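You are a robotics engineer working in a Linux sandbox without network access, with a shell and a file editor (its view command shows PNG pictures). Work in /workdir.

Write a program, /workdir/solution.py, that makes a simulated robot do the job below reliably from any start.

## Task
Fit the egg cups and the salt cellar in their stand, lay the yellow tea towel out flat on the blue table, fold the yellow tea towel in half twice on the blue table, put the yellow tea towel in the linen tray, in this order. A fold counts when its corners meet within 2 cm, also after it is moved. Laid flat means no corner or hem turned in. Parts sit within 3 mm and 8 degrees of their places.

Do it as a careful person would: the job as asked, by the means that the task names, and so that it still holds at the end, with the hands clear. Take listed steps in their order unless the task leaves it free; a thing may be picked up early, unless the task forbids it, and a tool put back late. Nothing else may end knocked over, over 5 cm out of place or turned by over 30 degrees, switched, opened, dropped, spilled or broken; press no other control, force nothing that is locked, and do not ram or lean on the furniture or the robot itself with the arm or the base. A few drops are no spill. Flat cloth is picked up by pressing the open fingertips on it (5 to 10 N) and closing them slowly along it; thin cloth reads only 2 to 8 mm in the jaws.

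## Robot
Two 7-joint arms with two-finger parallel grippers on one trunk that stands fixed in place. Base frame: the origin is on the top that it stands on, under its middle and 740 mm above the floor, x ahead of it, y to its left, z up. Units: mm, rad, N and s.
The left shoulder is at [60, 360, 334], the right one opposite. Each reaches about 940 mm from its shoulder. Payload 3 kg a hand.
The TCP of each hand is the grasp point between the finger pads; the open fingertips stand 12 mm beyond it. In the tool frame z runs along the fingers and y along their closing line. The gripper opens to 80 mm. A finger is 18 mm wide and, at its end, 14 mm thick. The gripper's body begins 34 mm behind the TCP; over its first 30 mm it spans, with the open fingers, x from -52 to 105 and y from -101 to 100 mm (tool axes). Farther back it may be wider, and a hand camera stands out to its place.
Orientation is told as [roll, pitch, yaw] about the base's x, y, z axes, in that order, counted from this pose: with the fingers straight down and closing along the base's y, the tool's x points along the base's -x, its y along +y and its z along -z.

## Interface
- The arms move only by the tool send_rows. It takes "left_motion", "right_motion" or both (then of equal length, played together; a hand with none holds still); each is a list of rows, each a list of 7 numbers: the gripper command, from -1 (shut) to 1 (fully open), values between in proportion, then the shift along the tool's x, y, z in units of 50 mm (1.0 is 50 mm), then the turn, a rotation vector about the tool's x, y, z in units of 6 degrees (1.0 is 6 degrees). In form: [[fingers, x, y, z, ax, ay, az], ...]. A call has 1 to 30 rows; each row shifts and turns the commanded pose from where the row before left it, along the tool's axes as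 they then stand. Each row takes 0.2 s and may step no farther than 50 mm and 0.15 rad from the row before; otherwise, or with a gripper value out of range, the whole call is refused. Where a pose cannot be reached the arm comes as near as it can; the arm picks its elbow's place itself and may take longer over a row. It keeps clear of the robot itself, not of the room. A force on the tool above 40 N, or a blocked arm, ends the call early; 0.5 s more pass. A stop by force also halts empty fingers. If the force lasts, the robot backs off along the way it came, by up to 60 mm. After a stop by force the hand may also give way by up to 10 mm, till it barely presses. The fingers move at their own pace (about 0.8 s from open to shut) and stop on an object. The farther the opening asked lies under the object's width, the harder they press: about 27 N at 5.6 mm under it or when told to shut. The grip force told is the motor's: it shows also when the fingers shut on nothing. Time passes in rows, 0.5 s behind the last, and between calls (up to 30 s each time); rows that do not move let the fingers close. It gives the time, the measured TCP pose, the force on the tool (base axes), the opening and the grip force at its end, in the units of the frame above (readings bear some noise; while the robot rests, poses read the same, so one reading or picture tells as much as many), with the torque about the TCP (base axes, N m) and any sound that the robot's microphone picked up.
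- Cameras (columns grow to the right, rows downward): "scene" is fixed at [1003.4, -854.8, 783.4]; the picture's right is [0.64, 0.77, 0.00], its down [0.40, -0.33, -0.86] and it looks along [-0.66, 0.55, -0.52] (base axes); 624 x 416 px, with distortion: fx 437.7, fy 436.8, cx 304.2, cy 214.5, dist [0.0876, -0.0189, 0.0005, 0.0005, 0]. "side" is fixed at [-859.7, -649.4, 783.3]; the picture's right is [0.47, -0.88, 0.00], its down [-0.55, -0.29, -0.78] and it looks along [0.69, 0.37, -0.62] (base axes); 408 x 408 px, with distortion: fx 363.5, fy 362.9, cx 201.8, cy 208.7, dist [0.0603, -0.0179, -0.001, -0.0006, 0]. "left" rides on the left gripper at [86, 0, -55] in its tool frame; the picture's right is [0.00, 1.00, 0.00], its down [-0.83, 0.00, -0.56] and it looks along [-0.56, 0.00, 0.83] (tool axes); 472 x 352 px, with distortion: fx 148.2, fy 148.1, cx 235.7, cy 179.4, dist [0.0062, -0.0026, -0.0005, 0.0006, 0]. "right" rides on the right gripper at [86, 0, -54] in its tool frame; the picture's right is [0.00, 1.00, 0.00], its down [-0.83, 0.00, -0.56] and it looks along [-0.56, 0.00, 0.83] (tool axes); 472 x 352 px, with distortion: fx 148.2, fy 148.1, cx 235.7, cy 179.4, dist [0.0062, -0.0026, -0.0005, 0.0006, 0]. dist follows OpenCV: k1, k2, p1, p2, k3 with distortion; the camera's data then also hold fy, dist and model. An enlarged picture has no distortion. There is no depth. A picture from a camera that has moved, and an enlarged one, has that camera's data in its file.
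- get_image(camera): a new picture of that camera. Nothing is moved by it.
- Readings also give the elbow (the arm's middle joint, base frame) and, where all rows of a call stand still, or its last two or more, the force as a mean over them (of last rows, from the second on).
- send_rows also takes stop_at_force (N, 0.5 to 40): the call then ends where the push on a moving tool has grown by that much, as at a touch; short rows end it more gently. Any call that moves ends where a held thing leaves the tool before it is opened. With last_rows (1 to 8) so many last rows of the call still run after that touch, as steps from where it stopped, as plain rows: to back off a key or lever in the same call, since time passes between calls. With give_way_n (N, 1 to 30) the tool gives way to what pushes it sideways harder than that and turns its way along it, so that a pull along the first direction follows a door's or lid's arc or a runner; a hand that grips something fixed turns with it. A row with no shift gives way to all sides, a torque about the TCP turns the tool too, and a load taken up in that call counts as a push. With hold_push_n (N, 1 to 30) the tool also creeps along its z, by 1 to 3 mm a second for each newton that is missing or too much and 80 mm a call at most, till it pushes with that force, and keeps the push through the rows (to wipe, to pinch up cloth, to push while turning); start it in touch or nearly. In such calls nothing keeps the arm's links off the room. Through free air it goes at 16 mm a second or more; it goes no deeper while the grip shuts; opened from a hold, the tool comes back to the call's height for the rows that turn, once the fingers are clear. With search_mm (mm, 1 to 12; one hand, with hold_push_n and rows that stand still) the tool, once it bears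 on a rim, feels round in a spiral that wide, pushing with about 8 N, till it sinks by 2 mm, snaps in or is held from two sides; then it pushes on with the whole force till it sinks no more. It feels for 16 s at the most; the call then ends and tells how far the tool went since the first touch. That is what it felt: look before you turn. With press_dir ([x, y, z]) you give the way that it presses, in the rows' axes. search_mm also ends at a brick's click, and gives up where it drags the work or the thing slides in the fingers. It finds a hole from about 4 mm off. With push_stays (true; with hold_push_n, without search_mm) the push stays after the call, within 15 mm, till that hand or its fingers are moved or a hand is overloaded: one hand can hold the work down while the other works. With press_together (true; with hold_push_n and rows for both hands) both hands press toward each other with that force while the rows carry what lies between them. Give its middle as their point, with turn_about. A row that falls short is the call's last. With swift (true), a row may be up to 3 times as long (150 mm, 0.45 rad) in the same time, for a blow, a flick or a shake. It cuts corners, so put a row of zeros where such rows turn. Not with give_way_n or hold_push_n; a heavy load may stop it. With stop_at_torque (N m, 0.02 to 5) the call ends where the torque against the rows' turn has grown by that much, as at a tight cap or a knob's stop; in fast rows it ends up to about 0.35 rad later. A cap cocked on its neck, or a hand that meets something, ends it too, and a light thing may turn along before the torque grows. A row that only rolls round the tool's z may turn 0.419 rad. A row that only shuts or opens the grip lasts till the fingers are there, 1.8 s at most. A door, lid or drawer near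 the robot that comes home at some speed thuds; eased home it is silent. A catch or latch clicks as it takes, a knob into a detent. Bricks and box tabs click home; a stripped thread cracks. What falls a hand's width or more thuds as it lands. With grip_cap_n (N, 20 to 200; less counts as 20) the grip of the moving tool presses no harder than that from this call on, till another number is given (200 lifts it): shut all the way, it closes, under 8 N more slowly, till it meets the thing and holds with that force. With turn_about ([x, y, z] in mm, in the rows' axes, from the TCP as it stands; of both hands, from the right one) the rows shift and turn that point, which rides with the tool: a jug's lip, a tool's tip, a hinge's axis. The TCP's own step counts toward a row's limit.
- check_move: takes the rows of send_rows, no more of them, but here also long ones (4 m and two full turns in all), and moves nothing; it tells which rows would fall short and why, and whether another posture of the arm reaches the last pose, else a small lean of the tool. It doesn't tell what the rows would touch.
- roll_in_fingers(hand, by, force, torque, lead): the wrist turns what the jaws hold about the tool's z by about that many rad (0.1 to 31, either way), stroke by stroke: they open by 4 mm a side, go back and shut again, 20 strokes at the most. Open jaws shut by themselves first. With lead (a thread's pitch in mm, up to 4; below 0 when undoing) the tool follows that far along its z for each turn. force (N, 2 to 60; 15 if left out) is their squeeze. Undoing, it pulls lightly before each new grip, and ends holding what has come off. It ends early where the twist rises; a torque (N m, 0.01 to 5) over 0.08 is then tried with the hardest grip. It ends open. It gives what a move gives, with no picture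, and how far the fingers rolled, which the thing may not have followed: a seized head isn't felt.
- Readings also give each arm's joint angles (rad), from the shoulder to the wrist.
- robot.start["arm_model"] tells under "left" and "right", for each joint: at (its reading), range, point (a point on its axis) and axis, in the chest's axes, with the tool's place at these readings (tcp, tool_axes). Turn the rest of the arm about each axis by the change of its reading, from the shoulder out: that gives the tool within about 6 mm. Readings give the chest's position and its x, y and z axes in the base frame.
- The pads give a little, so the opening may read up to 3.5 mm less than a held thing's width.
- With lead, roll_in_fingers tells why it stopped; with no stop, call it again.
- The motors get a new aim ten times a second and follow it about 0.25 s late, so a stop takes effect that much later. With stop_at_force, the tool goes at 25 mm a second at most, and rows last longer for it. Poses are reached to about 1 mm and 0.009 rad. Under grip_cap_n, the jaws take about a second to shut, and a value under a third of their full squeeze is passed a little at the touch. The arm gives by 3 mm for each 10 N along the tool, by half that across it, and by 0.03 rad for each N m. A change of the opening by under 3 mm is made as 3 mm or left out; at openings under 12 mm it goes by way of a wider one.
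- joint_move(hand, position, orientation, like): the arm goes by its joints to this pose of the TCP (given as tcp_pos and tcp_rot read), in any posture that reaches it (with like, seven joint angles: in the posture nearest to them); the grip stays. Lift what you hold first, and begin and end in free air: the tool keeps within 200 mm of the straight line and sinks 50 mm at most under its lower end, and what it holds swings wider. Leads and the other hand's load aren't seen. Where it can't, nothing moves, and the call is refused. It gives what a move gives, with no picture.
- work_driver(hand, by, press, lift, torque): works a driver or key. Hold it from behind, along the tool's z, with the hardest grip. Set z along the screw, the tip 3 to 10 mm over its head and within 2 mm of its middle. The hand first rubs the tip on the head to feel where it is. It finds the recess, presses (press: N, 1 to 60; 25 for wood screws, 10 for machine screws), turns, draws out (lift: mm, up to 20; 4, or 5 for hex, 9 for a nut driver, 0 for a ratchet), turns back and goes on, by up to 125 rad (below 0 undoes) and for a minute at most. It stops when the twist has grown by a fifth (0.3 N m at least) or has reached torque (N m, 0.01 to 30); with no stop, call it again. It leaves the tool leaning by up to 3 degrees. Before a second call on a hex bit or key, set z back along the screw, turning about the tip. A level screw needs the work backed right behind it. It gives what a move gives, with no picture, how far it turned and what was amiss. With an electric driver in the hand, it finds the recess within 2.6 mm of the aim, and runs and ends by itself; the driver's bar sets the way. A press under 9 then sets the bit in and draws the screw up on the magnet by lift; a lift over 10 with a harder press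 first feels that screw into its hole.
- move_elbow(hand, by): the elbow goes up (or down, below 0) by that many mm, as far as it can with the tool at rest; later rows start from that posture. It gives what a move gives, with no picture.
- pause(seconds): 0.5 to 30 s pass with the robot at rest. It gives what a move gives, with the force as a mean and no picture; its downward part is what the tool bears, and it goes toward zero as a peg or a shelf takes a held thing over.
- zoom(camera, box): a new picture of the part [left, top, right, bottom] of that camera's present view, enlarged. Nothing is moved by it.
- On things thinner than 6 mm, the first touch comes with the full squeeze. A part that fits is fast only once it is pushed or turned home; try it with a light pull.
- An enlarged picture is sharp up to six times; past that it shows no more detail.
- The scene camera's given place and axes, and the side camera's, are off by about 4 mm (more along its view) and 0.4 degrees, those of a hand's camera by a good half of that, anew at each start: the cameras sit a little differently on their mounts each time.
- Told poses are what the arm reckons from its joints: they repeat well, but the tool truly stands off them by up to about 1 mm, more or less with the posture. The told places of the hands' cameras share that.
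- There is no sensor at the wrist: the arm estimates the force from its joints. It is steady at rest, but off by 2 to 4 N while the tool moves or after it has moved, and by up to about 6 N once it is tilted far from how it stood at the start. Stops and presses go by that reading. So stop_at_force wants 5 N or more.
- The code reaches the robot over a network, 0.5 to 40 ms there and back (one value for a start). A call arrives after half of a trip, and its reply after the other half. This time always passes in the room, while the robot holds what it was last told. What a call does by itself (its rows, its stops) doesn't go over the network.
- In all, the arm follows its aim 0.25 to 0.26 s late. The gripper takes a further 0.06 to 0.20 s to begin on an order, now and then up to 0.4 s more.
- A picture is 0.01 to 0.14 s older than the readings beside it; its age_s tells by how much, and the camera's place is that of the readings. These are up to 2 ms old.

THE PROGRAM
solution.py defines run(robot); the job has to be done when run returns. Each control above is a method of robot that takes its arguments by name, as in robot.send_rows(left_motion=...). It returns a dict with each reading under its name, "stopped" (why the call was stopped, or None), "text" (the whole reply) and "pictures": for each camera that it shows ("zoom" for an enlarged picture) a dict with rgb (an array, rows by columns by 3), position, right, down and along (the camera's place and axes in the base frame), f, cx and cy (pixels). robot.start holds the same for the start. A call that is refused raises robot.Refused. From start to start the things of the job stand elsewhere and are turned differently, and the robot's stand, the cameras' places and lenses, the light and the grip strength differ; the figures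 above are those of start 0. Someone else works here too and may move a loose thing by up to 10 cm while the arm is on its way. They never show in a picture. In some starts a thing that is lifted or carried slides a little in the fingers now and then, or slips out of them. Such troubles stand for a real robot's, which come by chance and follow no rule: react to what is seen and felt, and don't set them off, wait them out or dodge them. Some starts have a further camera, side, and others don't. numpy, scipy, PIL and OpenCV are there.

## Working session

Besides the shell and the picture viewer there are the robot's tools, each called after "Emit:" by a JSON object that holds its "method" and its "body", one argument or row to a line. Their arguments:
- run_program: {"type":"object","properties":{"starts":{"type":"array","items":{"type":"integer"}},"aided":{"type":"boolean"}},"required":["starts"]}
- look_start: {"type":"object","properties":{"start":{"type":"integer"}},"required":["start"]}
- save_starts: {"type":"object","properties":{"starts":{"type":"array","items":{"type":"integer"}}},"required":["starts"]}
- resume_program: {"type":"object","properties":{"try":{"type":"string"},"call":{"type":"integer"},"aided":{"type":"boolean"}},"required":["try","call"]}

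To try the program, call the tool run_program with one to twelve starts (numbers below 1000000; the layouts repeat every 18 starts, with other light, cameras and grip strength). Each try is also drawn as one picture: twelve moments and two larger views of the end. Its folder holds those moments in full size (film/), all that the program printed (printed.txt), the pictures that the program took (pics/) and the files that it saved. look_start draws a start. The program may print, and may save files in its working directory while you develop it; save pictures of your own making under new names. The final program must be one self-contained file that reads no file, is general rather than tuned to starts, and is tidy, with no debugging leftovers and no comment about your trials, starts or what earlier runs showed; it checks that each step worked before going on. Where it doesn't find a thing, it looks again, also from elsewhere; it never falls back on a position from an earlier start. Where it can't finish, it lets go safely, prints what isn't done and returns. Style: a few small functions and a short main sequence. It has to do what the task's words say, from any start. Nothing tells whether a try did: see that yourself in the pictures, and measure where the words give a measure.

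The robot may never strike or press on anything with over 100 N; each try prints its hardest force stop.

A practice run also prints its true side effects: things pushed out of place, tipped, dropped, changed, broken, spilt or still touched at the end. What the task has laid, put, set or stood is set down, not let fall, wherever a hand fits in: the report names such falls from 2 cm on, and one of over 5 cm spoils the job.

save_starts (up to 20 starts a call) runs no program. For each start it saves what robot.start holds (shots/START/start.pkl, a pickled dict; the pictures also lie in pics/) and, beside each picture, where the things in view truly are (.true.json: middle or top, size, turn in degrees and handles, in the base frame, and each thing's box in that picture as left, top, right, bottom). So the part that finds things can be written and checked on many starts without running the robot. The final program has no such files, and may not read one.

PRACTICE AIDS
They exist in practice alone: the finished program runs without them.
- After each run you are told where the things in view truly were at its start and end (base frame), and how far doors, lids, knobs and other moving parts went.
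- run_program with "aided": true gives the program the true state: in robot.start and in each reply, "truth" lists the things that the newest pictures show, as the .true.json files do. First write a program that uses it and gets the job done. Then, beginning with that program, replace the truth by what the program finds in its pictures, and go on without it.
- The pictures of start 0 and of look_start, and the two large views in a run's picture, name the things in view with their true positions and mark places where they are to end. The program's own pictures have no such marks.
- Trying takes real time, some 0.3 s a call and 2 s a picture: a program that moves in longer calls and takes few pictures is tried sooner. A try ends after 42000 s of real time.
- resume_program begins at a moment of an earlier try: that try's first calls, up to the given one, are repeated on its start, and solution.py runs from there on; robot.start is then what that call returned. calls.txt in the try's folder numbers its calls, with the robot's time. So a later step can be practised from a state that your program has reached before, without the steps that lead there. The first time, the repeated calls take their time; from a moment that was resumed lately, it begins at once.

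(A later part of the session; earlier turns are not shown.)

```bash
cd /workdir/dev; ls; wc -l parts/*; cat parts/f2_towel.py
```

```text
build.sh
cat.py
clothdev.py
cupdev.py
cv.py
devlib.py
e1.py
e10.py
e11.py
e12.py
e13.py
e14.py
e15.py
e16.py
e17.py
e18.py
e19.py
e2.py
e20.py
e21.py
e22.py
e23.py
e24.py
e25.py
e26.py
e27.py
e28.py
e29.py
e3.py
e30.py
e31.py
e32.py
e33.py
e34.py
e35.py
e36.py
e37.py
e38.py
e39.py
e4.py
e40.py
e41.py
e42.py
e43.py
e45.py
e46.py
e47.py
e48.py
e49.py
e5.py
e50.py
e6.py
e7.py
e8.py
e9.py
ed70.py
ed71.py
fallen.py
flatset.py
iron.py
k.py
lay.py
ld.py
lg.sh
lib0.py
m1.py
m_scene0.png
m_scene1.png
m_scene2.png
m_side0.png
m_side1.png
mock.py
mon.sh
mont.py
o.png
o.py
p1.py
p2.py
p3.py
p4.py
p5.py
p_common.py
parts
parts_029
parts_046
parts_051
parts_057
parts_065
parts_069
parts_070
parts_077
parts_old1
pat.py
place.py
resume.py
rp.sh
show.sh
sub.py
sv.sh
sweep.py
sweep2.py
t1.py
t10.py
t11.py
t12.py
t13.py
t14.py
t16.py
t17.py
t18.py
t19.py
t2.py
t20.py
t21.py
t22.py
t23.py
t24.py
t25.py
t26.py
t27.py
t28.py
t29.py
t3.py
t30.py
t31.py
t32.py
t33.py
t34.py
t35.py
t36.py
t37.py
t38.py
t39.py
t4.py
t40.py
t41.py
t42.py
t43.py
t44.py
t47.py
t48.py
t49.py
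t5.py
t50.py
t51.py
t52.py
t53.py
t54.py
t55.py
t56.py
t57.py
t58.py
t59.py
t6.py
t60.py
t61.py
t62.py
t63.py
t64.py
t65.py
t66.py
t67.py
t7.py
t8.py
t9.py
t9b.py
t_col.py
t_h.py
t_ik.py
t_o.py
t_v.py
tr.py
trace.py
tv.py
util.py
v.png
v2.png
var.txt
x_common.py
y_common.py
z_common.py
   233 parts/a_motion.py
    99 parts/b_arm.py
   130 parts/c_vision.py
   128 parts/d_table.py
   170 parts/e1_reach.py
   261 parts/e2_parts.py
   288 parts/e3_fit.py
    66 parts/f1_tray.py
   633 parts/f2_towel.py
    73 parts/g_main.py
  2081 total


# ---------------------------------------------------------------- seeing the towel

TOWEL = np.array([351.0, 511.0])
FRONT, MIDDLE = TABLE_HALF[0], 100.0
EDGE_BLUR = 4.5
RELAYS = 10


class Patch:
    """The points of the table's frame that the towel covers. Corners go: near left, far left, far right, near right."""

    def __init__(self, grid, mask, colour):
        self.points = grid[mask]
        self.area = mask.sum() * (grid[1, 0, 0] - grid[0, 0, 0]) ** 2
        if self.area < 1500:
            raise Trouble("the towel is not to be seen")
        rim = mask & ~ndimage.binary_erosion(mask)
        kernel = disc(int(36 / (grid[1, 0, 0] - grid[0, 0, 0]))).astype(np.float32)
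        cover = cv2.filter2D(mask.astype(np.float32), -1, kernel / kernel.sum(), borderType=cv2.BORDER_CONSTANT)
        self.edge, self.angles = grid[rim], 2 * np.pi * cover[rim]
        self.tips = np.array([self.farthest(way) for way in QUARTERS])
        self.turn = angle_of(across(self.tips[2:].sum(0) - self.tips[:2].sum(0)))
        self.corners = np.array([self.corner(tip, way) for tip, way in zip(self.tips, QUARTERS)])
        self.near, self.far = self.corners[[0, 3]].mean(0), self.corners[[1, 2]].mean(0)
        slope = np.dot(np.dstack(np.gradient(ndimage.gaussian_filter(colour[..., 1], 1)))[mask], [1, 1j])
        self.weave = slope ** 4 / np.maximum(abs(slope), 1e-6) ** 2

    def farthest(self, way, sharpness=0.0, foot=None):
        """The end that lies farthest along a way, with a gain for being pointed; given an arm's foot, within its reach."""
        beyond = 0.0 if foot is None else np.maximum(0, abs(length(self.edge - foot) - 470) - 280)
        return self.edge[np.argmax(self.edge @ unit(way) - sharpness * self.angles - 3 * beyond)]

    def corner(self, tip, way):
        """Where the two edges beside a tip would meet."""
        local = turned(self.edge - tip, -self.turn) * way
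        beside = (local > -20) & (abs(local[:, ::-1] + 55) < 30)
        return tip + turned(way * (local * beside).sum(0) / np.maximum(beside.sum(0), 1), self.turn)

    def inward(self, tip):
        return unit(self.points[length(self.points - tip) < 50].mean(0) - tip)

    def brink(self, point, inward):
        """Where the line along which a way leads in through a point crosses the edge."""
        beside = self.edge[abs((self.edge - point) @ across(inward)) < 10] - point
        return point + inward * np.percentile((beside @ inward)[beside @ inward < 40], 50)

    def checks(self, point):
        """The way that the checks run round a point, as a complex number of four times that angle."""
        return np.exp(1j * np.angle(self.weave[length(self.points - point) < 42].sum()))

    def misfits(self, size):
        """How far the corners lie from those of such a rectangle, as much of it as is over the table."""
        corners = self.corners.copy()
        for far, near in ((1, 0), (2, 3)):
            side = corners[far] - corners[near]
            corners[far] += unit(side) * max(0.0, size[0] - length(side)) * (self.tips[far, 0] > FRONT - 6)
        corners, ideal = corners - corners.mean(0), QUARTERS * size / 2
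        turn = np.arctan2((across(ideal) * corners).sum(), (ideal * corners).sum())
        return length(turned(ideal, turn) - corners)

    def misfit(self, size):
        return self.misfits(size).max()

    def flaws(self):
        """How much is amiss at each corner of the towel, laid out."""
        return np.maximum(self.misfits(TOWEL), length(self.tips - self.corners))

    def is_flat(self):
        sides = length(self.corners - np.roll(self.corners, 1, axis=0))
        whole = (sides > np.tile(TOWEL[::-1], 2) - 12).all() and self.area > 0.95 * TOWEL.prod()
        return whole and self.flaws().max() < 9.5 and self.tips[:, 0].max() < FRONT - 4


def towel_in(views, table):
    grid = lattice((-160, -330), (FRONT - 1, 560), 2.0)
    colour, seen = top_view(views, lifted(table.at(grid), 3.0))
    free = seen & (inside(grid, *table.tray, TRAY_HALF) < -5) & (inside(table.at(grid), *table.stand, STAND.half) < -8)
    yellow = (free & (colour[..., 1] > 0.6) & (colour[..., 2] > 0.25)).astype(np.uint8)
    cloth = (free & (colour[..., 1] > 0.25)).astype(np.uint8) & cv2.dilate(yellow, disc(14))
    return Patch(grid, main_part(cv2.morphologyEx(cloth, cv2.MORPH_OPEN, disc(1)), yellow), colour)


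def front_edge(view, table):
    """A point of the table's front edge, from where a view shows it bare; or None."""
    grid = lattice((FRONT - 26, -260), (FRONT + 26, 460), 1.0)[:, ::6]
    colour, seen = view.sample(lifted(table.at(grid)))
    grid, warmth = grid[:, seen.all(0)], colour[:, seen.all(0), 1]
    inner, outer = warmth[:6].mean(0), warmth[-6:].mean(0)
    bare = (inner < inner.min(initial=0.1) + 0.15) & (outer > inner + 0.35)
    if bare.sum() > 6:
        widths = np.clip((outer - warmth)[:, bare] / (outer - inner)[bare], 0, 1).sum(0)
        return np.median(grid[0, bare] + np.outer(widths - EDGE_BLUR, (1, 0)), axis=0)
    return None


def towel_on_table(rig, table, hands=HANDS):
    """The towel, as those hands see it from where they are."""
    views = []
    for h in hands:
        y = table.of(rig.aim[h])[1]
        field = [(x, y + SIDE[h] * dy) for x in (-110, 400) for dy in (-215 if len(hands) > 1 else -290, 150)]
        views.append(look(rig, h, lifted(table.at(field))))
        views[-1].position[:2] -= turned(rig.camera_error[h], rig.aim[h][3])
    points = [point for point in (front_edge(view, table) for view in views) if point is not None]
    if len(points) == 2 and points[0][1] - points[1][1] > 300:
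        table.set_front(*points)
    return towel_in(views, table)


def check_cameras(rig, table):
    """Finds how far off the hands' cameras see the towel under them, from two looks with a quarter turn between."""
    first = dict(rig.aim)
    windows = {h: lifted(lattice(p[:2] - 60, p[:2] + 60, 1.0), 3.0) for h, p in first.items()}

    def checks():
        return {h: look(rig, h, w[::20, ::20].reshape(-1, 3)).sample(w)[0][..., 1].copy() for h, w in windows.items()}

    before = checks()
    rig.go({h: [table.pose(h, table.of(p), p[2], p[3] - table.angle + np.pi / 2)] for h, p in first.items()})
    for h, after in checks().items():
        match = cv2.matchTemplate(after, before[h][14:-14, 14:-14], cv2.TM_CCOEFF_NORMED)
        weights = np.maximum(0, match - match.max() + 0.02)
        shift = turned(np.array(ndimage.center_of_mass(weights)) - 14, -first[h][3])
        if match.max() > 0.7:
            rig.camera_error[h] = -(shift + across(shift)) / 2
    rig.go({h: [p] for h, p in first.items()})


def survey(rig, table, hands=HANDS, middle=MIDDLE):
    """Looks down on the towel from over its two ends."""
    lift(rig, table, hands, 130)
    goals = {h: table.pose(h, (190, middle + 215 * SIDE[h]), 300, -SIDE[h] * np.pi / 2) for h in hands}
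    for h in hands:
        if length(rig.aim[h][:2] - goals[h][:2]) > 450 or length(rig.aim[h][4:]) > 0.3:
            hover(rig, table, h, table.of(goals[h]), 300, -SIDE[h] * np.pi / 2)
    rig.go({h: [goal] for h, goal in goals.items()})
    straighten(rig, table, hands)
    return towel_on_table(rig, table, hands)


def towel_in_heap(rig, table):
    """The towel as the right hand sees it beside the table."""
    grid = lattice((-400, -1300), (420, -450), 3.0)
    colour, seen = look(rig, "right").sample(lifted(table.at(grid), 6.0))
    colour = colour - np.median(colour[seen], axis=0) * [0, 1, 1]
    yellow = (seen & (colour[..., 1] > 0.05) & (colour[..., 2] > 0.2)).astype(np.uint8)
    yellow = cv2.morphologyEx(yellow, cv2.MORPH_OPEN, disc(1))
    return Patch(grid, main_part(cv2.morphologyEx(yellow, cv2.MORPH_CLOSE, disc(6)), yellow), colour)


# ---------------------------------------------------------------- handling the towel

def pinch(rig, table, spots, opening, layers=1, roll=0.0, sweep=0.0, wary=False, rise=39.0):
    """Presses the open fingertips on the cloth, closes them slowly and lifts it a little. Tells which hands missed.

    Each hand has a spot: its point, and the way along which it closes. With roll, the finger that this way
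    points from is the lower one; with sweep, the other one does that much more of the closing. Fingers that have
    shut while rubbing on the table often hold feebly, and are shut anew just above it.
    """
    poses, above, drift = {}, {}, {}
    for h, (point, way) in spots.items():
        yaw = wrap(angle_of(way) + np.pi / 2, rig.aim[h][3] - table.angle, np.pi)
        poses[h], above[h] = table.pose(h, point, 15, yaw), [table.pose(h, point, 100, yaw)]
        poses[h][2] = tip_drop(poses[h]) + 3.0 + 1.2 * layers
        poses[h][4:] += roll * way @ table.axes
        drift[h] = lifted(sweep / 2 * way @ table.axes)
        rig.opening[h] = opening
    rig.go(above)
    rig.raise_elbows(poses)
    if wary:
        rig.move({h: [p] for h, p in poses.items()}, stop_at_force=10.0)
    else:
        rig.go({h: [shifted(p, dz=25)] for h, p in poses.items()}, step=20.0)
        rig.move({h: [p] for h, p in poses.items()}, step=6.0)
    for depth in (2.3, 1.2, 0.6):
        rig.press(poses, depth)
        if not rig.jaws({h: [*np.linspace(rig.opening[h], min(rig.opening[h], 12), 7)[1:], 0, 0] for h in poses}, drift):
            break
    rig.opening.update(dict.fromkeys(poses, 0.0))
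    rig.rise(poses, 3)
    for _ in range(2):
        slack = [h for h in poses if rig.width(h) > 1.2 and not rig.holds(h, 12.0)]
        if slack:
            rig.jaws({h: [rig.width(h) + 4.5] for h in slack})
            rig.grip(slack, 0.0)
    rig.rise(poses, rise)
    return [h for h in poses if not rig.holds(h, 2.8)]


def pinch_tip(rig, table, hand, patch, tip, depth, wish):
    """Takes a pointed end of the towel by one of its two hems, with the hand's heading as near to a wish as may be."""
    inward, angle = patch.inward(tip), patch.angles[length(patch.edge - tip).argmin()]
    point = np.minimum(tip + depth * inward, (FRONT - 12, table.tray[0][1] - TRAY_HALF[1] - 48))
    yaws = [angle_of(inward) + side * angle / 2 + back for side in (-1, 1) for back in (0, np.pi)]
    yaw = min(yaws, key=lambda y: strain(hand, table.pose(hand, point, 15, y)) + abs(wrap(y - wish)))
    way = across(heading(yaw)) * np.sign(across(heading(yaw)) @ inward)
    rig.opening[hand] = 50.0
    rig.go({hand: [table.pose(hand, point, 130, yaw)]})
    return not pinch(rig, table, {hand: (point, way)}, 50.0, roll=0.025)


def take_tip(rig, table, hand, way, middle, patch=None, toward=None):
    """Takes the end of the towel that lies farthest along a way, a little deeper after each miss."""
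    for depth in (24.0, 28.0, 33.0, 39.0):
        patch = patch or survey(rig, table, [hand], middle)
        tip = patch.farthest(way, 22.0, table.of(SHOULDER[hand]))
        if pinch_tip(rig, table, hand, patch, tip, depth, -SIDE[hand] * np.pi / 2 if toward is None else angle_of(toward - tip)):
            return
        let_go(rig, table, [hand])
        patch = None
    raise Trouble("a corner of the towel cannot be picked up")


def hold(rig, table):
    """The middle, the span and the turn of the line between the hands."""
    left, right = table.of(rig.aim["left"]), table.of(rig.aim["right"])
    return (left + right) / 2, length(left - right), wrap(angle_of(left - right) - np.pi / 2)


def check_hold(rig, hands=HANDS):
    if not all(rig.holds(h) for h in hands):
        raise Trouble("the towel slipped out of the fingers")


def stretch(rig, table, most):
    """Draws the hands apart till the towel is taut. Tells their span."""
    centre, span, turn = hold(rig, table)
    z = rig.aim["left"][2]
    rig.move({h: [p] for h, p in table.pair(centre, span + 10, z, turn).items()}, step=3.0)
    rig.move({h: [p] for h, p in table.pair(centre, most, z, turn).items()}, step=10.0, stop_at_force=6.0)
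    check_hold(rig)
    return hold(rig, table)[1]


def lay(rig, table, span, profile, y=MIDDLE, step=32.0):
    """Takes the hands, side by side, through a list of x and z."""
    follow(rig, [table.pair(np.array([x, y]), span, z) for x, z in profile], step)
    check_hold(rig)


def let_go(rig, table, hands=HANDS, opening=40.0, away=(0.0, 0.0)):
    """Lowers the hands that hold the towel, opens them, draws them away and lifts them."""
    held = [h for h in hands if rig.holds(h) and rig.aim[h][2] > 46]
    if held:
        rig.go({h: [np.r_[p[:3], rig.aim[h][3], p[4:]]] for h in held
                for p in [table.pose(h, table.of(rig.aim[h]), 45, rig.aim[h][3] - table.angle)]}, step=30.0)
    rig.grip(hands, opening)
    if any(away):
        rig.shift(hands, *np.array(away) @ table.axes, 15, step=24.0)
    lift(rig, table, hands, 130)


# ---------------------------------------------------------------- laying the towel out

def fetch_towel(rig, table):
    """Takes the towel from its heap, by the end that is nearest to the blue table, and draws it onto that."""
    hand = "right"
    foot = table.of(SHOULDER[hand])
    for attempt in range(6):
        spot = np.array([20.0 - 60 * (attempt % 3), -830.0])
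        if not hover(rig, table, hand, spot, 330, angle_of(spot - foot)):
            continue
        heap = towel_in_heap(rig, table)
        from_middle = heap.edge - heap.points.mean(0)
        awkward = np.maximum(0, abs(length(heap.edge - foot) - 450) - 220)
< truncated lines 461-525 >
...continue
        take_tip(rig, table, "right", (0.25, -1.0), 235.0, tail)
        lift(rig, table, ["right"], 120)
        follow(rig, [table.pair(np.array([190.0, MIDDLE]), 320, 370)])
        rig.raise_elbows()
        span = stretch(rig, table, 580)
        if span > 550:
            return span
        lay_flaps(rig, table, span)
        let_go(rig, table)
        patch, way = survey(rig, table), (1.0, 0.3 - 0.6 * (attempt % 2))
    raise Trouble("two corners of the towel cannot be got")


def hold_long_edge(rig, table, span):
    """Lays the towel down as it hangs from its diagonal, and takes the upper of its two flaps by the long edge."""
    lay_flaps(rig, table, span)
    patch = towel_in(fixed_views(rig, square(table.at((220, MIDDLE)), 230, 0)), table)
    ways = {h: (0.9, 0.45 * SIDE[h]) for h in HANDS}
    tips = {h: patch.farthest(ways[h], 22.0) for h in HANDS}
    overlap = patch.checks((tips["left"] + tips["right"]) / 2 - [130, 0])
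    hand = min(HANDS, key=lambda h: abs(patch.checks(tips[h] - [48, -14 * SIDE[h]]) - overlap))
    let_go(rig, table, [hand])
    take_tip(rig, table, hand, ways[hand], MIDDLE, toward=table.of(rig.aim[OTHER[hand]]))
    check_hold(rig)


def lay_out(rig, table, inward):
    """Lets the towel hang from the long edge between the hands, and lays it down by drawing it along."""
    lift(rig, table, HANDS, 90)
    for z in (230, 390)[int(hold(rig, table)[0][0] > 190):]:
        follow(rig, [table.pair(np.array([200.0, MIDDLE]), min(hold(rig, table)[1], 430), z)])
        straighten(rig, table)
    span = stretch(rig, table, 496) - 14
    if span < 405:
        raise Trouble("the hands do not hold the long edge of the towel")
    if inward:
        lay(rig, table, span, [(FRONT + 50, 390), (FRONT + 50, 190), (FRONT - 15, 165), (85, 60), (40, 30), (25, 22)])
    else:
        lay(rig, table, span, [(0, 390), (-20, 355), (30, 318), (292, 50), (320, 22)])
    rig.grip(HANDS, 30.0)
    rig.rise(HANDS, 30)


def pinch_corners(rig, table, patch, far):
    """Takes the two near or the two far corners. A hand that misses looks again and tries a little farther in."""
    ends = dict(zip(HANDS, (1, 2) if far else (0, 3)))
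    along = unit(patch.tips[ends["right"]] - patch.tips[ends["left"]])
    inward, hands = across(along) * (-1 if far else 1), HANDS
    for deeper in (0, 5, 12):
        spots = {h: (patch.tips[ends[h]] + SIDE[h] * along * (14 + deeper) + inward * (21 + deeper), inward) for h in hands}
        rig.go({h: [table.pose(h, spots[h][0], 130, angle_of(along * SIDE[h]))] for h in hands})
        hands = pinch(rig, table, spots, 50.0 + deeper, roll=0.025)
        if not hands:
            return True
        let_go(rig, table, hands)
        patch = survey(rig, table, hands)
    let_go(rig, table)
    return False


def press_corners(rig, table, patch):
    """Strokes down the corners that curl up, from within. Tells whether there were any."""
    curled = length(patch.tips - patch.corners) > 5
    for ends in ((1, 2), (0, 3)):
        paths = {h: [table.pose(h, patch.corners[k] + turned(unit(QUARTERS[k]), patch.turn) * out, 15, -SIDE[h] * np.pi / 2)
                     for out in (-52, -18, -6)] for h, k in zip(HANDS, ends) if curled[k]}
        for h, path in paths.items():
            rig.opening[h] = 0.0
            for p, z in zip(path, (11, 9, 3.5)):
                p[2] = tip_drop(p) + z
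        if paths:
            rig.go({h: [table.pose(h, table.of(path[0]), 100, -SIDE[h] * np.pi / 2)] for h, path in paths.items()})
            rig.go({h: path[:1] for h, path in paths.items()}, step=22.0)
            rig.move({h: path[1:] for h, path in paths.items()}, step=7.0)
            rig.press(paths, 1.2)
            rig.rise(paths, 35)
            rig.opening.update(dict.fromkeys(paths, 40.0))
            lift(rig, table, paths, 130)
    return curled.any()


def flatten(rig, table, patch, way):
    """Lays the towel out flat, however it lies on the table. An edge comes out best by trailing behind the other."""
    if patch.area < 0.85 * TOWEL.prod() or patch.misfit(TOWEL) > 45:
        hold_long_edge(rig, table, hold_corners(rig, table, patch, way))
        lay_out(rig, table, True)
    patch = survey(rig, table)
    if patch.area > 0.8 * TOWEL.prod():
        check_cameras(rig, table)
        patch = towel_on_table(rig, table)
    held, run = True, 0
    for _ in range(RELAYS):
        if patch.is_flat() or patch.area < 0.8 * TOWEL.prod():
            break
        flaws = patch.flaws()
        far = (flaws[::3].max() > min(11, flaws[1:3].max()) or run < -1) if held else run < 0
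        run = max(run, 0) + 1 if far else min(run, 0) - 1
        held = pinch_corners(rig, table, patch, far)
        if held:
            lay_out(rig, table, not far or run % 3 == 0)
        patch = survey(rig, table)
        if not patch.is_flat() and patch.flaws().max() < 19 and press_corners(rig, table, patch):
            patch = survey(rig, table)
    if not patch.is_flat():
        raise Trouble("the towel does not lie flat")
    return patch


# ---------------------------------------------------------------- folding the towel and putting it away

ONCE_FOLDED, TWICE_FOLDED = np.array([257.0, 355.0]), np.array([256.0, 179.0])
SLANT = 0.13
TRAY_BEHIND = np.array([3.0, 95.0, np.pi / 2])


def pinch_middle(rig, table, patch):
    """Takes the flat towel by the line that halves it, with the left hand near and the right one far."""
    way, hands = unit(patch.far - patch.near), HANDS
    ends = {"left": patch.brink(patch.near, way), "right": patch.brink(patch.far, -way)}
    follow(rig, [table.pair((patch.near + patch.far) / 2, TOWEL[0] - 28, 200, turn) for turn in (0.4, 0.8, 1.2, 1.57)])
    for inset in (14, 18, 22):
        hands = pinch(rig, table, {h: (ends[h] + SIDE[h] * inset * way, across(way)) for h in hands}, 58.0)
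        if not hands:
            return
        let_go(rig, table, hands, 58.0)
    raise Trouble("the towel cannot be picked up by its middle")


def hang_over_edge(rig, pair, centre, turn, z, y):
    """Takes the towel, hanging, out beyond the front edge, and turns it to face that. pair gives the hands' poses."""
    rig.raise_elbows()
    out = np.array([FRONT + 55, y])
    follow(rig, [pair(centre + (out - centre) * k * k, z, turn * (1 - k)) for k in np.linspace(0, 1, 7)[1:]], 40.0)
    rig.raise_elbows()
    check_hold(rig)


def fold_once(rig, table, patch):
    """Lets the towel hang from its middle, and draws it in over the front edge till just one corner stands over."""
    pinch_middle(rig, table, patch)
    (centre, span, turn), y = hold(rig, table), max(table.of(holes_of(table.stand, CUP))[:, 1].max() + 292, -10.0)

    def pair(xy, z, turn):
        return table.pair(xy, span + 2, z, turn)

    follow(rig, [pair(centre, z, turn) for z in (128, 300)])
    hang_over_edge(rig, pair, centre, turn, 300, y + 30)
    follow(rig, [pair((FRONT + 55, y + 30), 135, 0.0)] + [pair((143, y) + out * heading(SLANT), z, SLANT)
                                                          for out, z in ((215, 110), (72, 55), (20, 30), (0, 22))], 28.0)
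    check_hold(rig)
    rig.grip(HANDS, 24.0)
    rig.shift(HANDS, *-36 * heading(SLANT + table.angle), 14, step=10.0)
    patch = survey(rig, table, middle=y + 10)
    if patch.misfit(ONCE_FOLDED) > 10:
        raise Trouble("the first fold is not true")
    return patch


def edge_pose(table, x, y, z, opening):
    """A pose of the right hand from beyond the front edge, with the tip of its lower finger at that point."""
    xy = table.at((FRONT + x, y))
    p = pose(xy, z, wrist_yaw("right", xy, np.pi / 2 + table.angle), -0.74 * table.axes[0])
    return shifted(p, *axes_of(p) @ [0.0, opening / 2, -12.0])


def grip_edge(rig, table, y):
    """Takes all the layers of the edge that stands over, by their faces."""
    hand = "right"
    joints, costs = present_space(rig, table, hand).best_postures(edge_pose(table, 30, y, 90, 80)[None, None])
    if not np.isfinite(costs[0]) or not travel(rig, table, hand, joints[0]):
        raise Trouble("the right arm cannot get to the table's edge")
    rig.opening[hand] = 80.0
    rig.go({hand: [edge_pose(table, 64, y, 15, 80)]})
    rig.go({hand: [edge_pose(table, x, y, -36, 80) for x in (53, 8)]}, step=15.0)
    rig.go({hand: [edge_pose(table, x, y, z, 80) for x, z in ((6, 3), (0, 8))]}, step=6.0)
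    rig.jaws({hand: [70, 60, 50, 40, 30, 20, 12]}, {hand: axes_of(rig.aim[hand])[:, 1] / 2})
    rig.grip([hand], 0.0)


def take_right_edge(rig, table, patch, layers, inset):
    """Takes the folded towel by its right edge. The left hand scoops up the corner at which the fold ties its layers."""
    for deeper in (0, 4, -2, 8):
        rest(rig, table, "right")
        far, near = patch.corners[2:]
        along = unit(far - near)
        point = patch.brink(near + 22 * along, across(along)) + (9 + deeper) * across(along)
        rig.go({"left": [table.pose("left", point, 200, 0.0)]})
        if not pinch(rig, table, {"left": (point, across(along))}, 42.0, layers, roll=0.09, sweep=-1.0, rise=17.0):
            grip_edge(rig, table, far[1] + inset)
            break
        let_go(rig, table, ["left"], 24.0)
        patch = survey(rig, table, middle=patch.near[1])
    check_hold(rig)
    return patch


def fold_again(rig, table, patch):
    """Carries the right edge of the doubled towel over onto its left one; the right hand turns over with it."""
    near_left, far_left, _, near_right = take_right_edge(rig, table, patch, 2, 16.0).corners
    first, turn = dict(rig.aim), angle_of(-across(near_left - near_right))
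    grips = {h: turned(table.of(first[h]) - near_right, -turn) for h in HANDS}
    ends = {"left": lifted(near_left + turned(grips["left"] * [1, -1] + (0, 23), turn), 22.0),
            "right": lifted(near_left + (grips["right"][0] + 3) * unit(far_left - near_left) - 18 * across(heading(turn)), 25.0)}
    shares = np.linspace(0, 1, 13)[1:]
    arch = 150 * (1 - abs(2 * shares - 1) ** 1.4) ** (1 / 1.4)
    paths = {}
    for h, lean in (("left", (0.0, 0.0)), ("right", (-0.65, 0.2))):
        last = pose(table.at(ends[h][:2]), ends[h][2], first[h][3], np.array(lean) @ table.axes)
        paths[h] = first[h] + shares[:, None] * (last - first[h])
        paths[h][:, 2] += arch * (0.92 if h == "left" else 1.0)
    paths["right"][:, 3] -= np.interp(shares, (0, 0.2, 0.7, 1), (0, 1.1, 1.7, 2.7))
    rig.go(paths, 24.0)
    check_hold(rig)
    rig.jaws({"left": [24.0], "right": [16.0]})
    away = np.r_[45 * table.axes[0], 15.0, 0.0, 0.25 * table.axes[0]]
    rig.go({"right": [rig.aim["right"] + away], "left": [shifted(rig.aim["left"], dz=30)]}, 14.0)
    rest(rig, table, "left")
    return twice_folded(rig, table)


def twice_folded(rig, table):
    patch = survey(rig, table)
    if patch.misfit(TWICE_FOLDED) > 13:
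        raise Trouble("the second fold is not true")
    return patch


def draw_to_edge(rig, table, patch):
    """Sets the fingertips on the folded towel, by its fold, and draws it along till that stands over the front edge."""
    hand, (far, near) = "right", patch.corners[2:]
    along = unit(far - near)
    low = table.pose(hand, near + 165 * along + 18 * across(along), 21, angle_of(across(along)))
    rig.opening[hand] = 44.0
    rig.go({hand: [shifted(low, dz=70)]})
    rig.go({hand: [low]}, step=18.0)
    rig.press([hand], 1.6)
    way = (FRONT + 48 - TWICE_FOLDED[0] - near[0]) * along @ table.axes
    rig.move({hand: [rig.aim[hand] + [*way, -0.3, -0.08, 0.0, 0.0]]}, step=5.0)
    rig.rise([hand], 40)


def load_tray(rig, table):
    """Brings the tray up behind the folded towel, lets that hang from its fold and draws it in over the rim."""
    slide_tray(rig, table, (135.0, 430.0, 0.1), (128.0, 425.0, 1.4), (45.0, 408.0, 1.4), (12.0, 260.0, 1.5), TRAY_BEHIND)
    take_right_edge(rig, table, twice_folded(rig, table), 3, 22.0)
    (centre, span, turn), (middle, angle) = hold(rig, table), table.tray
    aside = 114 - span / 2

    def pair(xy, z, turn):
        way = heading(np.pi / 2 + turn)
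        lean = np.interp(z, (35, 90, 225), (0.22, 0.32, 0.5)) * (way + 0.9 * across(way))
        return {"left": table.pose("left", xy + way * (span - 5) / 2, z, turn - np.pi / 2, True, -0.2 * way),
                "right": table.pose("right", xy - way * (span - 5) / 2, z, turn, True, lean)}

    follow(rig, [pair(centre + (-20, 70), 225, turn)], 30.0)
    hang_over_edge(rig, pair, centre + (-20, 70), turn, 225, middle[1] + aside)
    follow(rig, [pair((x, middle[1] + aside), z, 0.0) for x, z in ((FRONT + 55, 93), (FRONT - 10, 75), (270, 55), (190, 60))], 28.0)
    follow(rig, [pair(middle + turned((aside, inward), angle), z, angle - np.pi / 2)
                 for inward, z in ((-145, 75), (-80, 85), (10, 70), (49, 48), (62, 34))], 20.0)
    check_hold(rig)
    rig.jaws({"left": [30.0], "right": [56.0]})
    rig.rise(HANDS, 36)
    rig.shift(HANDS, *70 * table.axes[0], 80)


def towel_in_tray(view, table):
    """The towel in and round the tray, in the tray's frame. It is told from the wood by being lighter."""
    grid = lattice(-TRAY_HALF - 60, TRAY_HALF + 60, 1.5)
    colour, seen = top_view([view], lifted(table.at(table.tray[0] + turned(grid, table.tray[1])), TRAY_FLOOR + 4))
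    green, warm = colour[..., 0] + colour[..., 2] / 3, seen & (colour[..., 1] > 0.25)
    yellow = cv2.morphologyEx((warm & (colour[..., 1] > 0.6) & (colour[..., 2] > 0.5)).astype(np.uint8), cv2.MORPH_OPEN, disc(3))
    wood = warm & (inside(grid, 0, 0, TRAY_HALF) > 0) & (cv2.dilate(yellow, disc(12)) == 0)
    light = warm & (green > (np.median(green[yellow > 0]) + np.median(green[wood])) / 2) if yellow.any() else yellow > 0
    cloth = (light.astype(np.uint8) | yellow) & cv2.dilate(yellow, disc(30))
    return Patch(grid, main_part(cv2.morphologyEx(cloth, cv2.MORPH_OPEN, disc(2)), yellow), colour)


def check_tray(rig, table):
    rest(rig, table, "right")
    patch = towel_in_tray(see_tray(rig, table), table)
    if (abs(patch.points) > TRAY_HALF).any() or patch.misfit(TWICE_FOLDED) > 11:
        raise Trouble("the towel does not lie folded within the tray")


def empty_tray(rig, table):
    """Draws the towel out of the tray, if it is there, and leaves it on the table."""
    for _ in range(3):
        rest(rig, table, "right")
        view = see_tray(rig, table)
        try:
            points = towel_in_tray(view, table).points
        except Trouble:
            return
        points = points[(abs(points) < TRAY_HALF - 35).all(1)]
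        if len(points) < 100:
            return
        point = table.tray[0] + turned(nearest(points, points.mean(0)), table.tray[1])
        rig.go({"left": [table.pose("left", point, 170, -np.pi / 2)]})
        if not pinch(rig, table, {"left": (point, np.array([1.0, 0.0]))}, 50.0, layers=6, wary=True):
            rig.go({"left": [table.pose("left", xy, z, -np.pi / 2, True) for xy, z in ((point, 480), ((290, -60), 480), ((290, -60), 130))]})
        let_go(rig, table, ["left"])
```

```bash
cd /workdir/dev; cat parts/a_motion.py parts/g_main.py parts/f1_tray.py; cat build.sh sub.py
```

```text
import contextlib
import dataclasses
import itertools

import cv2
import numpy as np
from scipy import ndimage, optimize
from scipy.spatial.transform import Rotation

HANDS = ("left", "right")
OTHER = {"left": "right", "right": "left"}
SHOULDER = {"left": np.array([60.0, 360.0, 334.0]), "right": np.array([60.0, -360.0, 334.0])}
SIDE = {"left": 1.0, "right": -1.0}
DOWN = np.diag([-1.0, 1.0, -1.0])
UP = np.array([0.0, 0.0, 1.0])
QUARTERS = np.array([(-1, 1), (1, 1), (1, -1), (-1, -1)], float)
RANDOM = np.random.default_rng(0)


class Trouble(Exception):
    """A step did not work."""


# ---------------------------------------------------------------- geometry

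def unit(v):
    v = np.asarray(v, float)
    return v / np.maximum(np.linalg.norm(v, axis=-1, keepdims=True), 1e-9)


def length(v):
    return np.linalg.norm(v, axis=-1)


def heading(angle):
    return np.stack([np.cos(angle), np.sin(angle)], -1)


def angle_of(v):
    return np.arctan2(v[..., 1], v[..., 0])


def across(v):
    """The vector turned a quarter turn to the left."""
    return np.stack([-v[..., 1], v[..., 0]], -1)


def lifted(xy, z=0.0):
    xy = np.asarray(xy, float)
    return np.concatenate([xy, np.broadcast_to(np.asarray(z, float)[..., None], xy[..., :1].shape)], -1)


def turned(v, angle):
    return np.asarray(v, float) @ np.array([heading(angle), across(heading(angle))])


def lattice(low, high, step):
    return np.dstack(np.meshgrid(*[np.arange(a, b, step) for a, b in zip(low, high)], indexing="ij"))


def wrap(angle, near=0.0, period=2 * np.pi):
    return (angle - near + period / 2) % period + near - period / 2


def pose(xy, z, yaw, lean=(0.0, 0.0)):
    """A hand's pose: the TCP, the heading of its camera, and the way its fingers lean (rad)."""
    return np.array([xy[0], xy[1], z, yaw, lean[0], lean[1]], float)


def shifted(p, dx=0.0, dy=0.0, dz=0.0):
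    return p + np.array([dx, dy, dz, 0.0, 0.0, 0.0])


def axes_of(p):
    """The tool's axes, as columns, of one pose or of several."""
    _, _, _, yaw, lean_x, lean_y = np.reshape(p, (-1, 6)).T
    turn = Rotation.from_rotvec(np.c_[lean_y, -lean_x, 0 * yaw]) * Rotation.from_rotvec(yaw[:, None] * UP)
    return (turn.as_matrix() @ DOWN).reshape(*np.shape(p)[:-1], 3, 3)


def bearing(hand, xy):
    """The direction of a point as seen from an arm's foot."""
    return wrap(angle_of(np.asarray(xy)[..., :2] - SHOULDER[hand][:2]), -0.7)


def wrist_yaw(hand, xy, yaw):
    """The yaw, give or take whole turns, that lies within the wrist's range at that point."""
    return wrap(yaw, bearing(hand, xy) - 0.785 * SIDE[hand])


# ---------------------------------------------------------------- the robot

class Rig:
    """The robot, with the poses and openings that its hands were last told."""

    def __init__(self, robot):
        self.robot = robot
        self.state = robot.start
        self.aim = {h: self.measured(h, bearing(h, self.state[h + "_tcp_pos"]) - 0.785 * SIDE[h]) for h in HANDS}
        self.opening = {h: min(self.width(h), 80.0) if self.width(h) > 15 else 0.0 for h in HANDS}
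        self.camera_error = {h: np.zeros(2) for h in HANDS}
        self.last_posture = {}

    def call(self, name, **arguments):
        try:
            reply = getattr(self.robot, name)(**arguments)
        except self.robot.Refused as refusal:
            raise Trouble(f"{name} was refused: {refusal}") from refusal
        if "left_tcp_pos" in reply:
            self.state = reply
        return reply

    def measured(self, hand, near=None):
        axes = Rotation.from_euler("xyz", self.state[hand + "_tcp_rot"]).as_matrix() @ DOWN
        lean = unit(axes[:2, 2]) * np.arctan2(length(axes[:2, 2]), -axes[2, 2])
        twist = axes_of(pose((0, 0), 0, 0, lean)).T @ axes
        yaw = wrap(np.arctan2(twist[0, 1], twist[0, 0]), self.aim[hand][3] if near is None else near)
        return np.array([*self.state[hand + "_tcp_pos"], yaw, *lean])

    def width(self, hand):
        return self.state[hand + "_width"]

    def force(self, hand):
        return np.array(self.state[hand + "_wrist_force"])

    def holds(self, hand, force=1.0):
        return self.opening[hand] == 0 and self.width(hand) > 1.2 and self.state[hand + "_grip_force"] > force

    def track(self, paths, step, turn=0.14):
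        """The poses, one for each row, by which the hands go through their paths in step with each other."""
        track = {h: [self.aim[h]] for h in paths}
        for goals in zip(*paths.values()):
            legs = {h: g - track[h][-1] for h, g in zip(paths, goals)}
            count = max(max(length(d[:3]) / step, length(d[3:]) / turn) for d in legs.values())
            shares = np.linspace(0, 1, max(1, int(np.ceil(count - 1e-6))) + 1)[1:, None]
            for h, d in legs.items():
                track[h] += list(track[h][-1] + shares * d)
        return {h: np.array(poses[1:]) for h, poses in track.items()}

    def rows(self, track):
        rows = {}
        for h, poses in track.items():
            poses = np.vstack([self.aim[h], poses])
            axes = axes_of(poses)
            back = axes[:-1].transpose(0, 2, 1)
            shifts = (back @ np.diff(poses[:, :3], axis=0)[..., None])[..., 0] / 50
            turns = Rotation.from_matrix(back @ axes[1:]).as_rotvec() / np.radians(6)
            rows[h + "_motion"] = np.c_[np.full(len(shifts), self.opening[h] / 40 - 1), shifts, turns].tolist()
        return rows

    def misses(self, track):
        """How far the hands are from each row of a track."""
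        return np.max([length(poses[:, :3] - self.state[h + "_tcp_pos"]) for h, poses in track.items()], axis=0)

    def move(self, paths, step=48.0, **options):
        """Takes each hand through its list of poses. Tells why it stopped early, else None."""
        track = self.track(paths, step)
        for first in range(0, len(self.misses(track)), 30):
            part = {h: poses[first:first + 30] for h, poses in track.items()}
            reply = self.call("send_rows", **self.rows(part), **options)
            allowed = 2.5 if any("short" in key or "reach" in key for key in reply) else 9.0
            why = reply["stopped"] or ("a row fell short" if self.misses(part)[-1] > allowed else None)
            for h, poses in part.items():
                self.aim[h] = self.measured(h, (self.aim[h][3] + poses[-1, 3]) / 2) if why else poses[-1]
            if why:
                return why
        return None

    def go(self, paths, step=48.0):
        """Like move, but sees to it that the hands arrive."""
        track = self.track(paths, step)
        for _ in range(5):
            why = self.move(track, step)
            rising = all(poses[-1, 2] > self.aim[h][2] + 5 for h, poses in track.items())
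            if why and "short" not in why and "left the tool" not in why and not ("force" in why and rising):
                raise Trouble(why)
            misses = self.misses(track)
            if misses[-1] < 4:
                return
            self.aim.update({h: self.measured(h) for h in track})
            track = {h: poses[min(misses.argmin() + 1, len(poses) - 1):] for h, poses in track.items()}
        raise Trouble("a hand cannot get to its place")

    def shift(self, hands, dx=0.0, dy=0.0, dz=0.0, step=48.0):
        self.go({h: [shifted(self.aim[h], dx, dy, dz)] for h in hands}, step)

    def rise(self, hands, dz, step=14.0):
        """Lifts hands off what they pressed on; that may take more than one try."""
        goals = {h: [shifted(self.aim[h], dz=dz)] for h in hands}
        if self.move(goals, step) and self.move(goals, step):
            self.go(goals, step)

    def press(self, hands, depth=2.3):
        """Lowers hands in small steps, till the arms give by that much; each millimetre is about 2 N."""
        def given(h):
            return self.measured(h)[2] - self.aim[h][2]

        wanted = {h: depth * (1 - length(self.aim[h][4:]) / 2) + np.clip(given(h), -1.0, 0.8) for h in hands}
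        most = {h: self.force(h)[2] + 2.4 * depth for h in hands}
        for _ in range(12):
            steps = {h: np.clip(wanted[h] - given(h), 0, 1.5 - length(self.aim[h][4:])) * (self.force(h)[2] < most[h]) for h in hands}
            if max(steps.values()) < 0.4 or self.move({h: [shifted(self.aim[h], dz=-d)] for h, d in steps.items()}, 0.4):
                return

    def raise_elbows(self, hands=HANDS):
        """Brings back up the elbows that have swung out to a side."""
        for h in hands:
            elbow = (self.state[h + "_elbow"] - SHOULDER[h])[:2]
            if abs(across(heading(bearing(h, self.aim[h]))) @ elbow) > 35:
                self.call("move_elbow", hand=h, by=200)

    def jaws(self, openings, drift=None):
        """Takes the fingers through lists of openings; the hands drift by so much for each millimetre of these."""
        rows = {h: [] for h in openings}
        for h, widths in openings.items():
            for width in widths:
                shift = drift[h] * (width - self.opening[h]) if drift else np.zeros(3)
                rows[h].append([float(width) / 40 - 1, *(shift @ axes_of(self.aim[h]) / 50).tolist(), 0, 0, 0])
                self.opening[h], self.aim[h] = float(width), shifted(self.aim[h], *shift)
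        why = self.call("send_rows", **{h + "_motion": r for h, r in rows.items()})["stopped"]
        if why:
            self.aim.update({h: self.measured(h) for h in rows})
            self.opening.update({h: min(self.width(h), 80.0) for h in rows if self.state[h + "_grip_force"] < 2})
        return why

    def can(self, paths):
        try:
            return "short" not in self.call("check_move", **self.rows(self.track(paths, 400.0, 1.2)))["text"]
        except Trouble:
            return False

    def grip(self, hands, opening):
        return self.jaws({h: [opening] for h in hands})


# ---------------------------------------------------------------- the job

ROUNDS = 8


def find_towel(rig, table, attempt):
    """The towel on the blue table, fetched there if need be, and the way in which to look for a corner of it."""
    try:
        patch = survey(rig, table)
        if patch.area > 12000:
            folded = min(patch.misfit(TWICE_FOLDED), patch.misfit(ONCE_FOLDED)) < 30
            return patch, (1.0, 1.0) if folded else heading(2.4 * attempt - 1.6)
    except Trouble:
        pass
    rest(rig, table, "left")
    fetch_towel(rig, table)
    return survey(rig, table), (1.0, 0.25)


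def drop_towel(rig, table):
    """Puts down what the hands hold of the towel, in the middle of the table, and lifts them."""
    held = [h for h in HANDS if rig.holds(h)]
    for h in set(HANDS) - set(held):
        with contextlib.suppress(Trouble):
            rig.grip([h], 40.0)
            rig.rise([h], max(0.0, 160 - rig.aim[h][2]), 24.0)
            if held:
                rest(rig, table, h)
    if held:
        with contextlib.suppress(Trouble):
            lift(rig, table, held, 300)
            for x, z in ((200.0, 330), (90.0, 120)):
                pair = table.pair(np.array([x, MIDDLE]), min(hold(rig, table)[1], 300) if len(held) > 1 else 0, z)
                rig.go({h: [pair[h]] for h in held}, 36.0)
        with contextlib.suppress(Trouble):
            let_go(rig, table, held)
        rig.grip(held, 40.0)


def put_towel_away(rig, table):
    """Lays the towel out, folds it twice and puts it in the tray; if anything goes wrong, it begins again."""
    for attempt in range(ROUNDS):
        try:
            if attempt:
                empty_tray(rig, table)
            slide_tray(rig, table, TRAY_ASIDE)
            patch = fold_once(rig, table, flatten(rig, table, *find_towel(rig, table, attempt)))
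            draw_to_edge(rig, table, fold_again(rig, table, patch))
            load_tray(rig, table)
            return check_tray(rig, table)
        except Trouble as trouble:
            print("Beginning again with the towel, because", trouble)
            drop_towel(rig, table)
    raise Trouble("the towel is not folded and in the tray")


def run(robot):
    rig = Rig(robot)
    table = find_table(rig)
    try:
        fill_stand(rig, table)
        see_tray(rig, table)
        home = np.r_[table.tray]
        try:
            put_towel_away(rig, table)
        finally:
            slide_tray(rig, table, (160.0, 280.0, home[2]), home)
        check_tray(rig, table)
    except Trouble as trouble:
        print("The job is not done:", trouble)
        drop_towel(rig, table)


# ---------------------------------------------------------------- moving the tray

TRAY_ASIDE = np.array([180.0, 508.0, 0.0])
TRAY_FLOOR = 5.0


def see_tray(rig, table):
    """Looks down on the tray, from further places if it is not where it was."""
    centre, angle = table.tray
    for spot in (centre, (150.0, 380.0), (150.0, 150.0)):
        if hover(rig, table, "left", np.maximum(spot, (120, 0)), 350, -np.pi / 2):
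            view = look(rig, "left", square(table.at(spot), 260, 15))
            found = TRAY.fit([view], table.at(centre), angle + table.angle)
            if found[2] < 0.6:
                found = TRAY.find([view], lambda grid, _: length(table.of(grid) - centre) < 170)
            if found[2] > 0.4:
                table.tray = table.of(found[0]), wrap(found[1] - table.angle, angle, np.pi)
                return view
    raise Trouble("the tray is not to be seen")


def rim_poses(table, places):
    """The left hand's poses on the rim of a long side while the tray goes through places: x, y and turn."""
    options = []
    for turn, pitch, along in itertools.product((0.0, np.pi), (0.0, 0.15, -0.2, -0.4), (0.0, 40.0, 80.0)):
        points = table.at([place[:2] + turned((along, -113.0), place[2]) for place in places])
        yaws = places[:, 2] + table.angle + turn
        middles = bearing("left", points) - 0.785
        yaws = yaws + 2 * np.pi * np.round((middles - yaws).mean() / (2 * np.pi))
        poses = np.array([pitched(point, 29.0, yaw, pitch) for point, yaw in zip(points, yaws)])
        crowding = 45 - gap(hand_balls(poses[:, :3], axes_of(poses)), np.vstack([MAST_BALLS, foot_balls("left")]))
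        cost = strain("left", poses) + np.maximum(0, crowding) + 200 * np.maximum(0, abs(yaws - middles) - 2.4)
        options.append((cost.max() + 20 * abs(pitch) + along / 10, poses))
    return min(options, key=lambda option: option[0])[1]


def slide_tray(rig, table, *places):
    """Takes the tray by its rim and slides it through places, as often as it takes to get it to the last one."""
    hand = "left"
    rest(rig, table, "right")
    for _ in range(5):
        see_tray(rig, table)
        miss = np.r_[table.tray] - places[-1]
        if length(miss[:2]) < 15 and abs(miss[2]) < 0.08:
            return
        places = places if length(miss[:2]) > 60 else places[-1:]
        corners = np.array([np.r_[table.tray], *places])
        way = np.vstack([np.linspace(a, b, 4, endpoint=False) for a, b in zip(corners, corners[1:])] + [corners[-1]])
        poses = rim_poses(table, way)
        joints, costs = present_space(rig, table, hand).best_postures(shifted(poses[0], dz=100)[None, None])
        if not np.isfinite(costs[0]) or not travel(rig, table, hand, joints[0]):
            break
        poses[:, 3] += wrap(poses[0, 3], rig.aim[hand][3]) - poses[0, 3]
        rig.opening[hand] = 32.0
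        rig.go({hand: [shifted(poses[0], dz=23)]}, step=18.0)
        if not rig.move({hand: [poses[0]]}, stop_at_force=10.0):
            rig.grip([hand], 0.0)
            if rig.holds(hand):
                rig.move({hand: list(poses[1:])}, step=16.0)
                table.tray = (way[k := length(poses - rig.aim[hand]).argmin(), :2], way[k, 2])
            rig.aim[hand] = rig.measured(hand)
            rig.grip([hand], 20.0)
        rig.rise([hand], 130, step=26.0)
    raise Trouble("the tray cannot be brought to its place")
#!/bin/bash
cd /workdir/dev; cat parts/*.py devlib.py "$@" > ../solution.py; python3 -m py_compile ../solution.py; date
def sub(f,*pairs):
    s=open(f).read()
    for a,b in pairs:
        assert a in s,(f,a)
        s=s.replace(a,b)
    open(f,'w').write(s)
```

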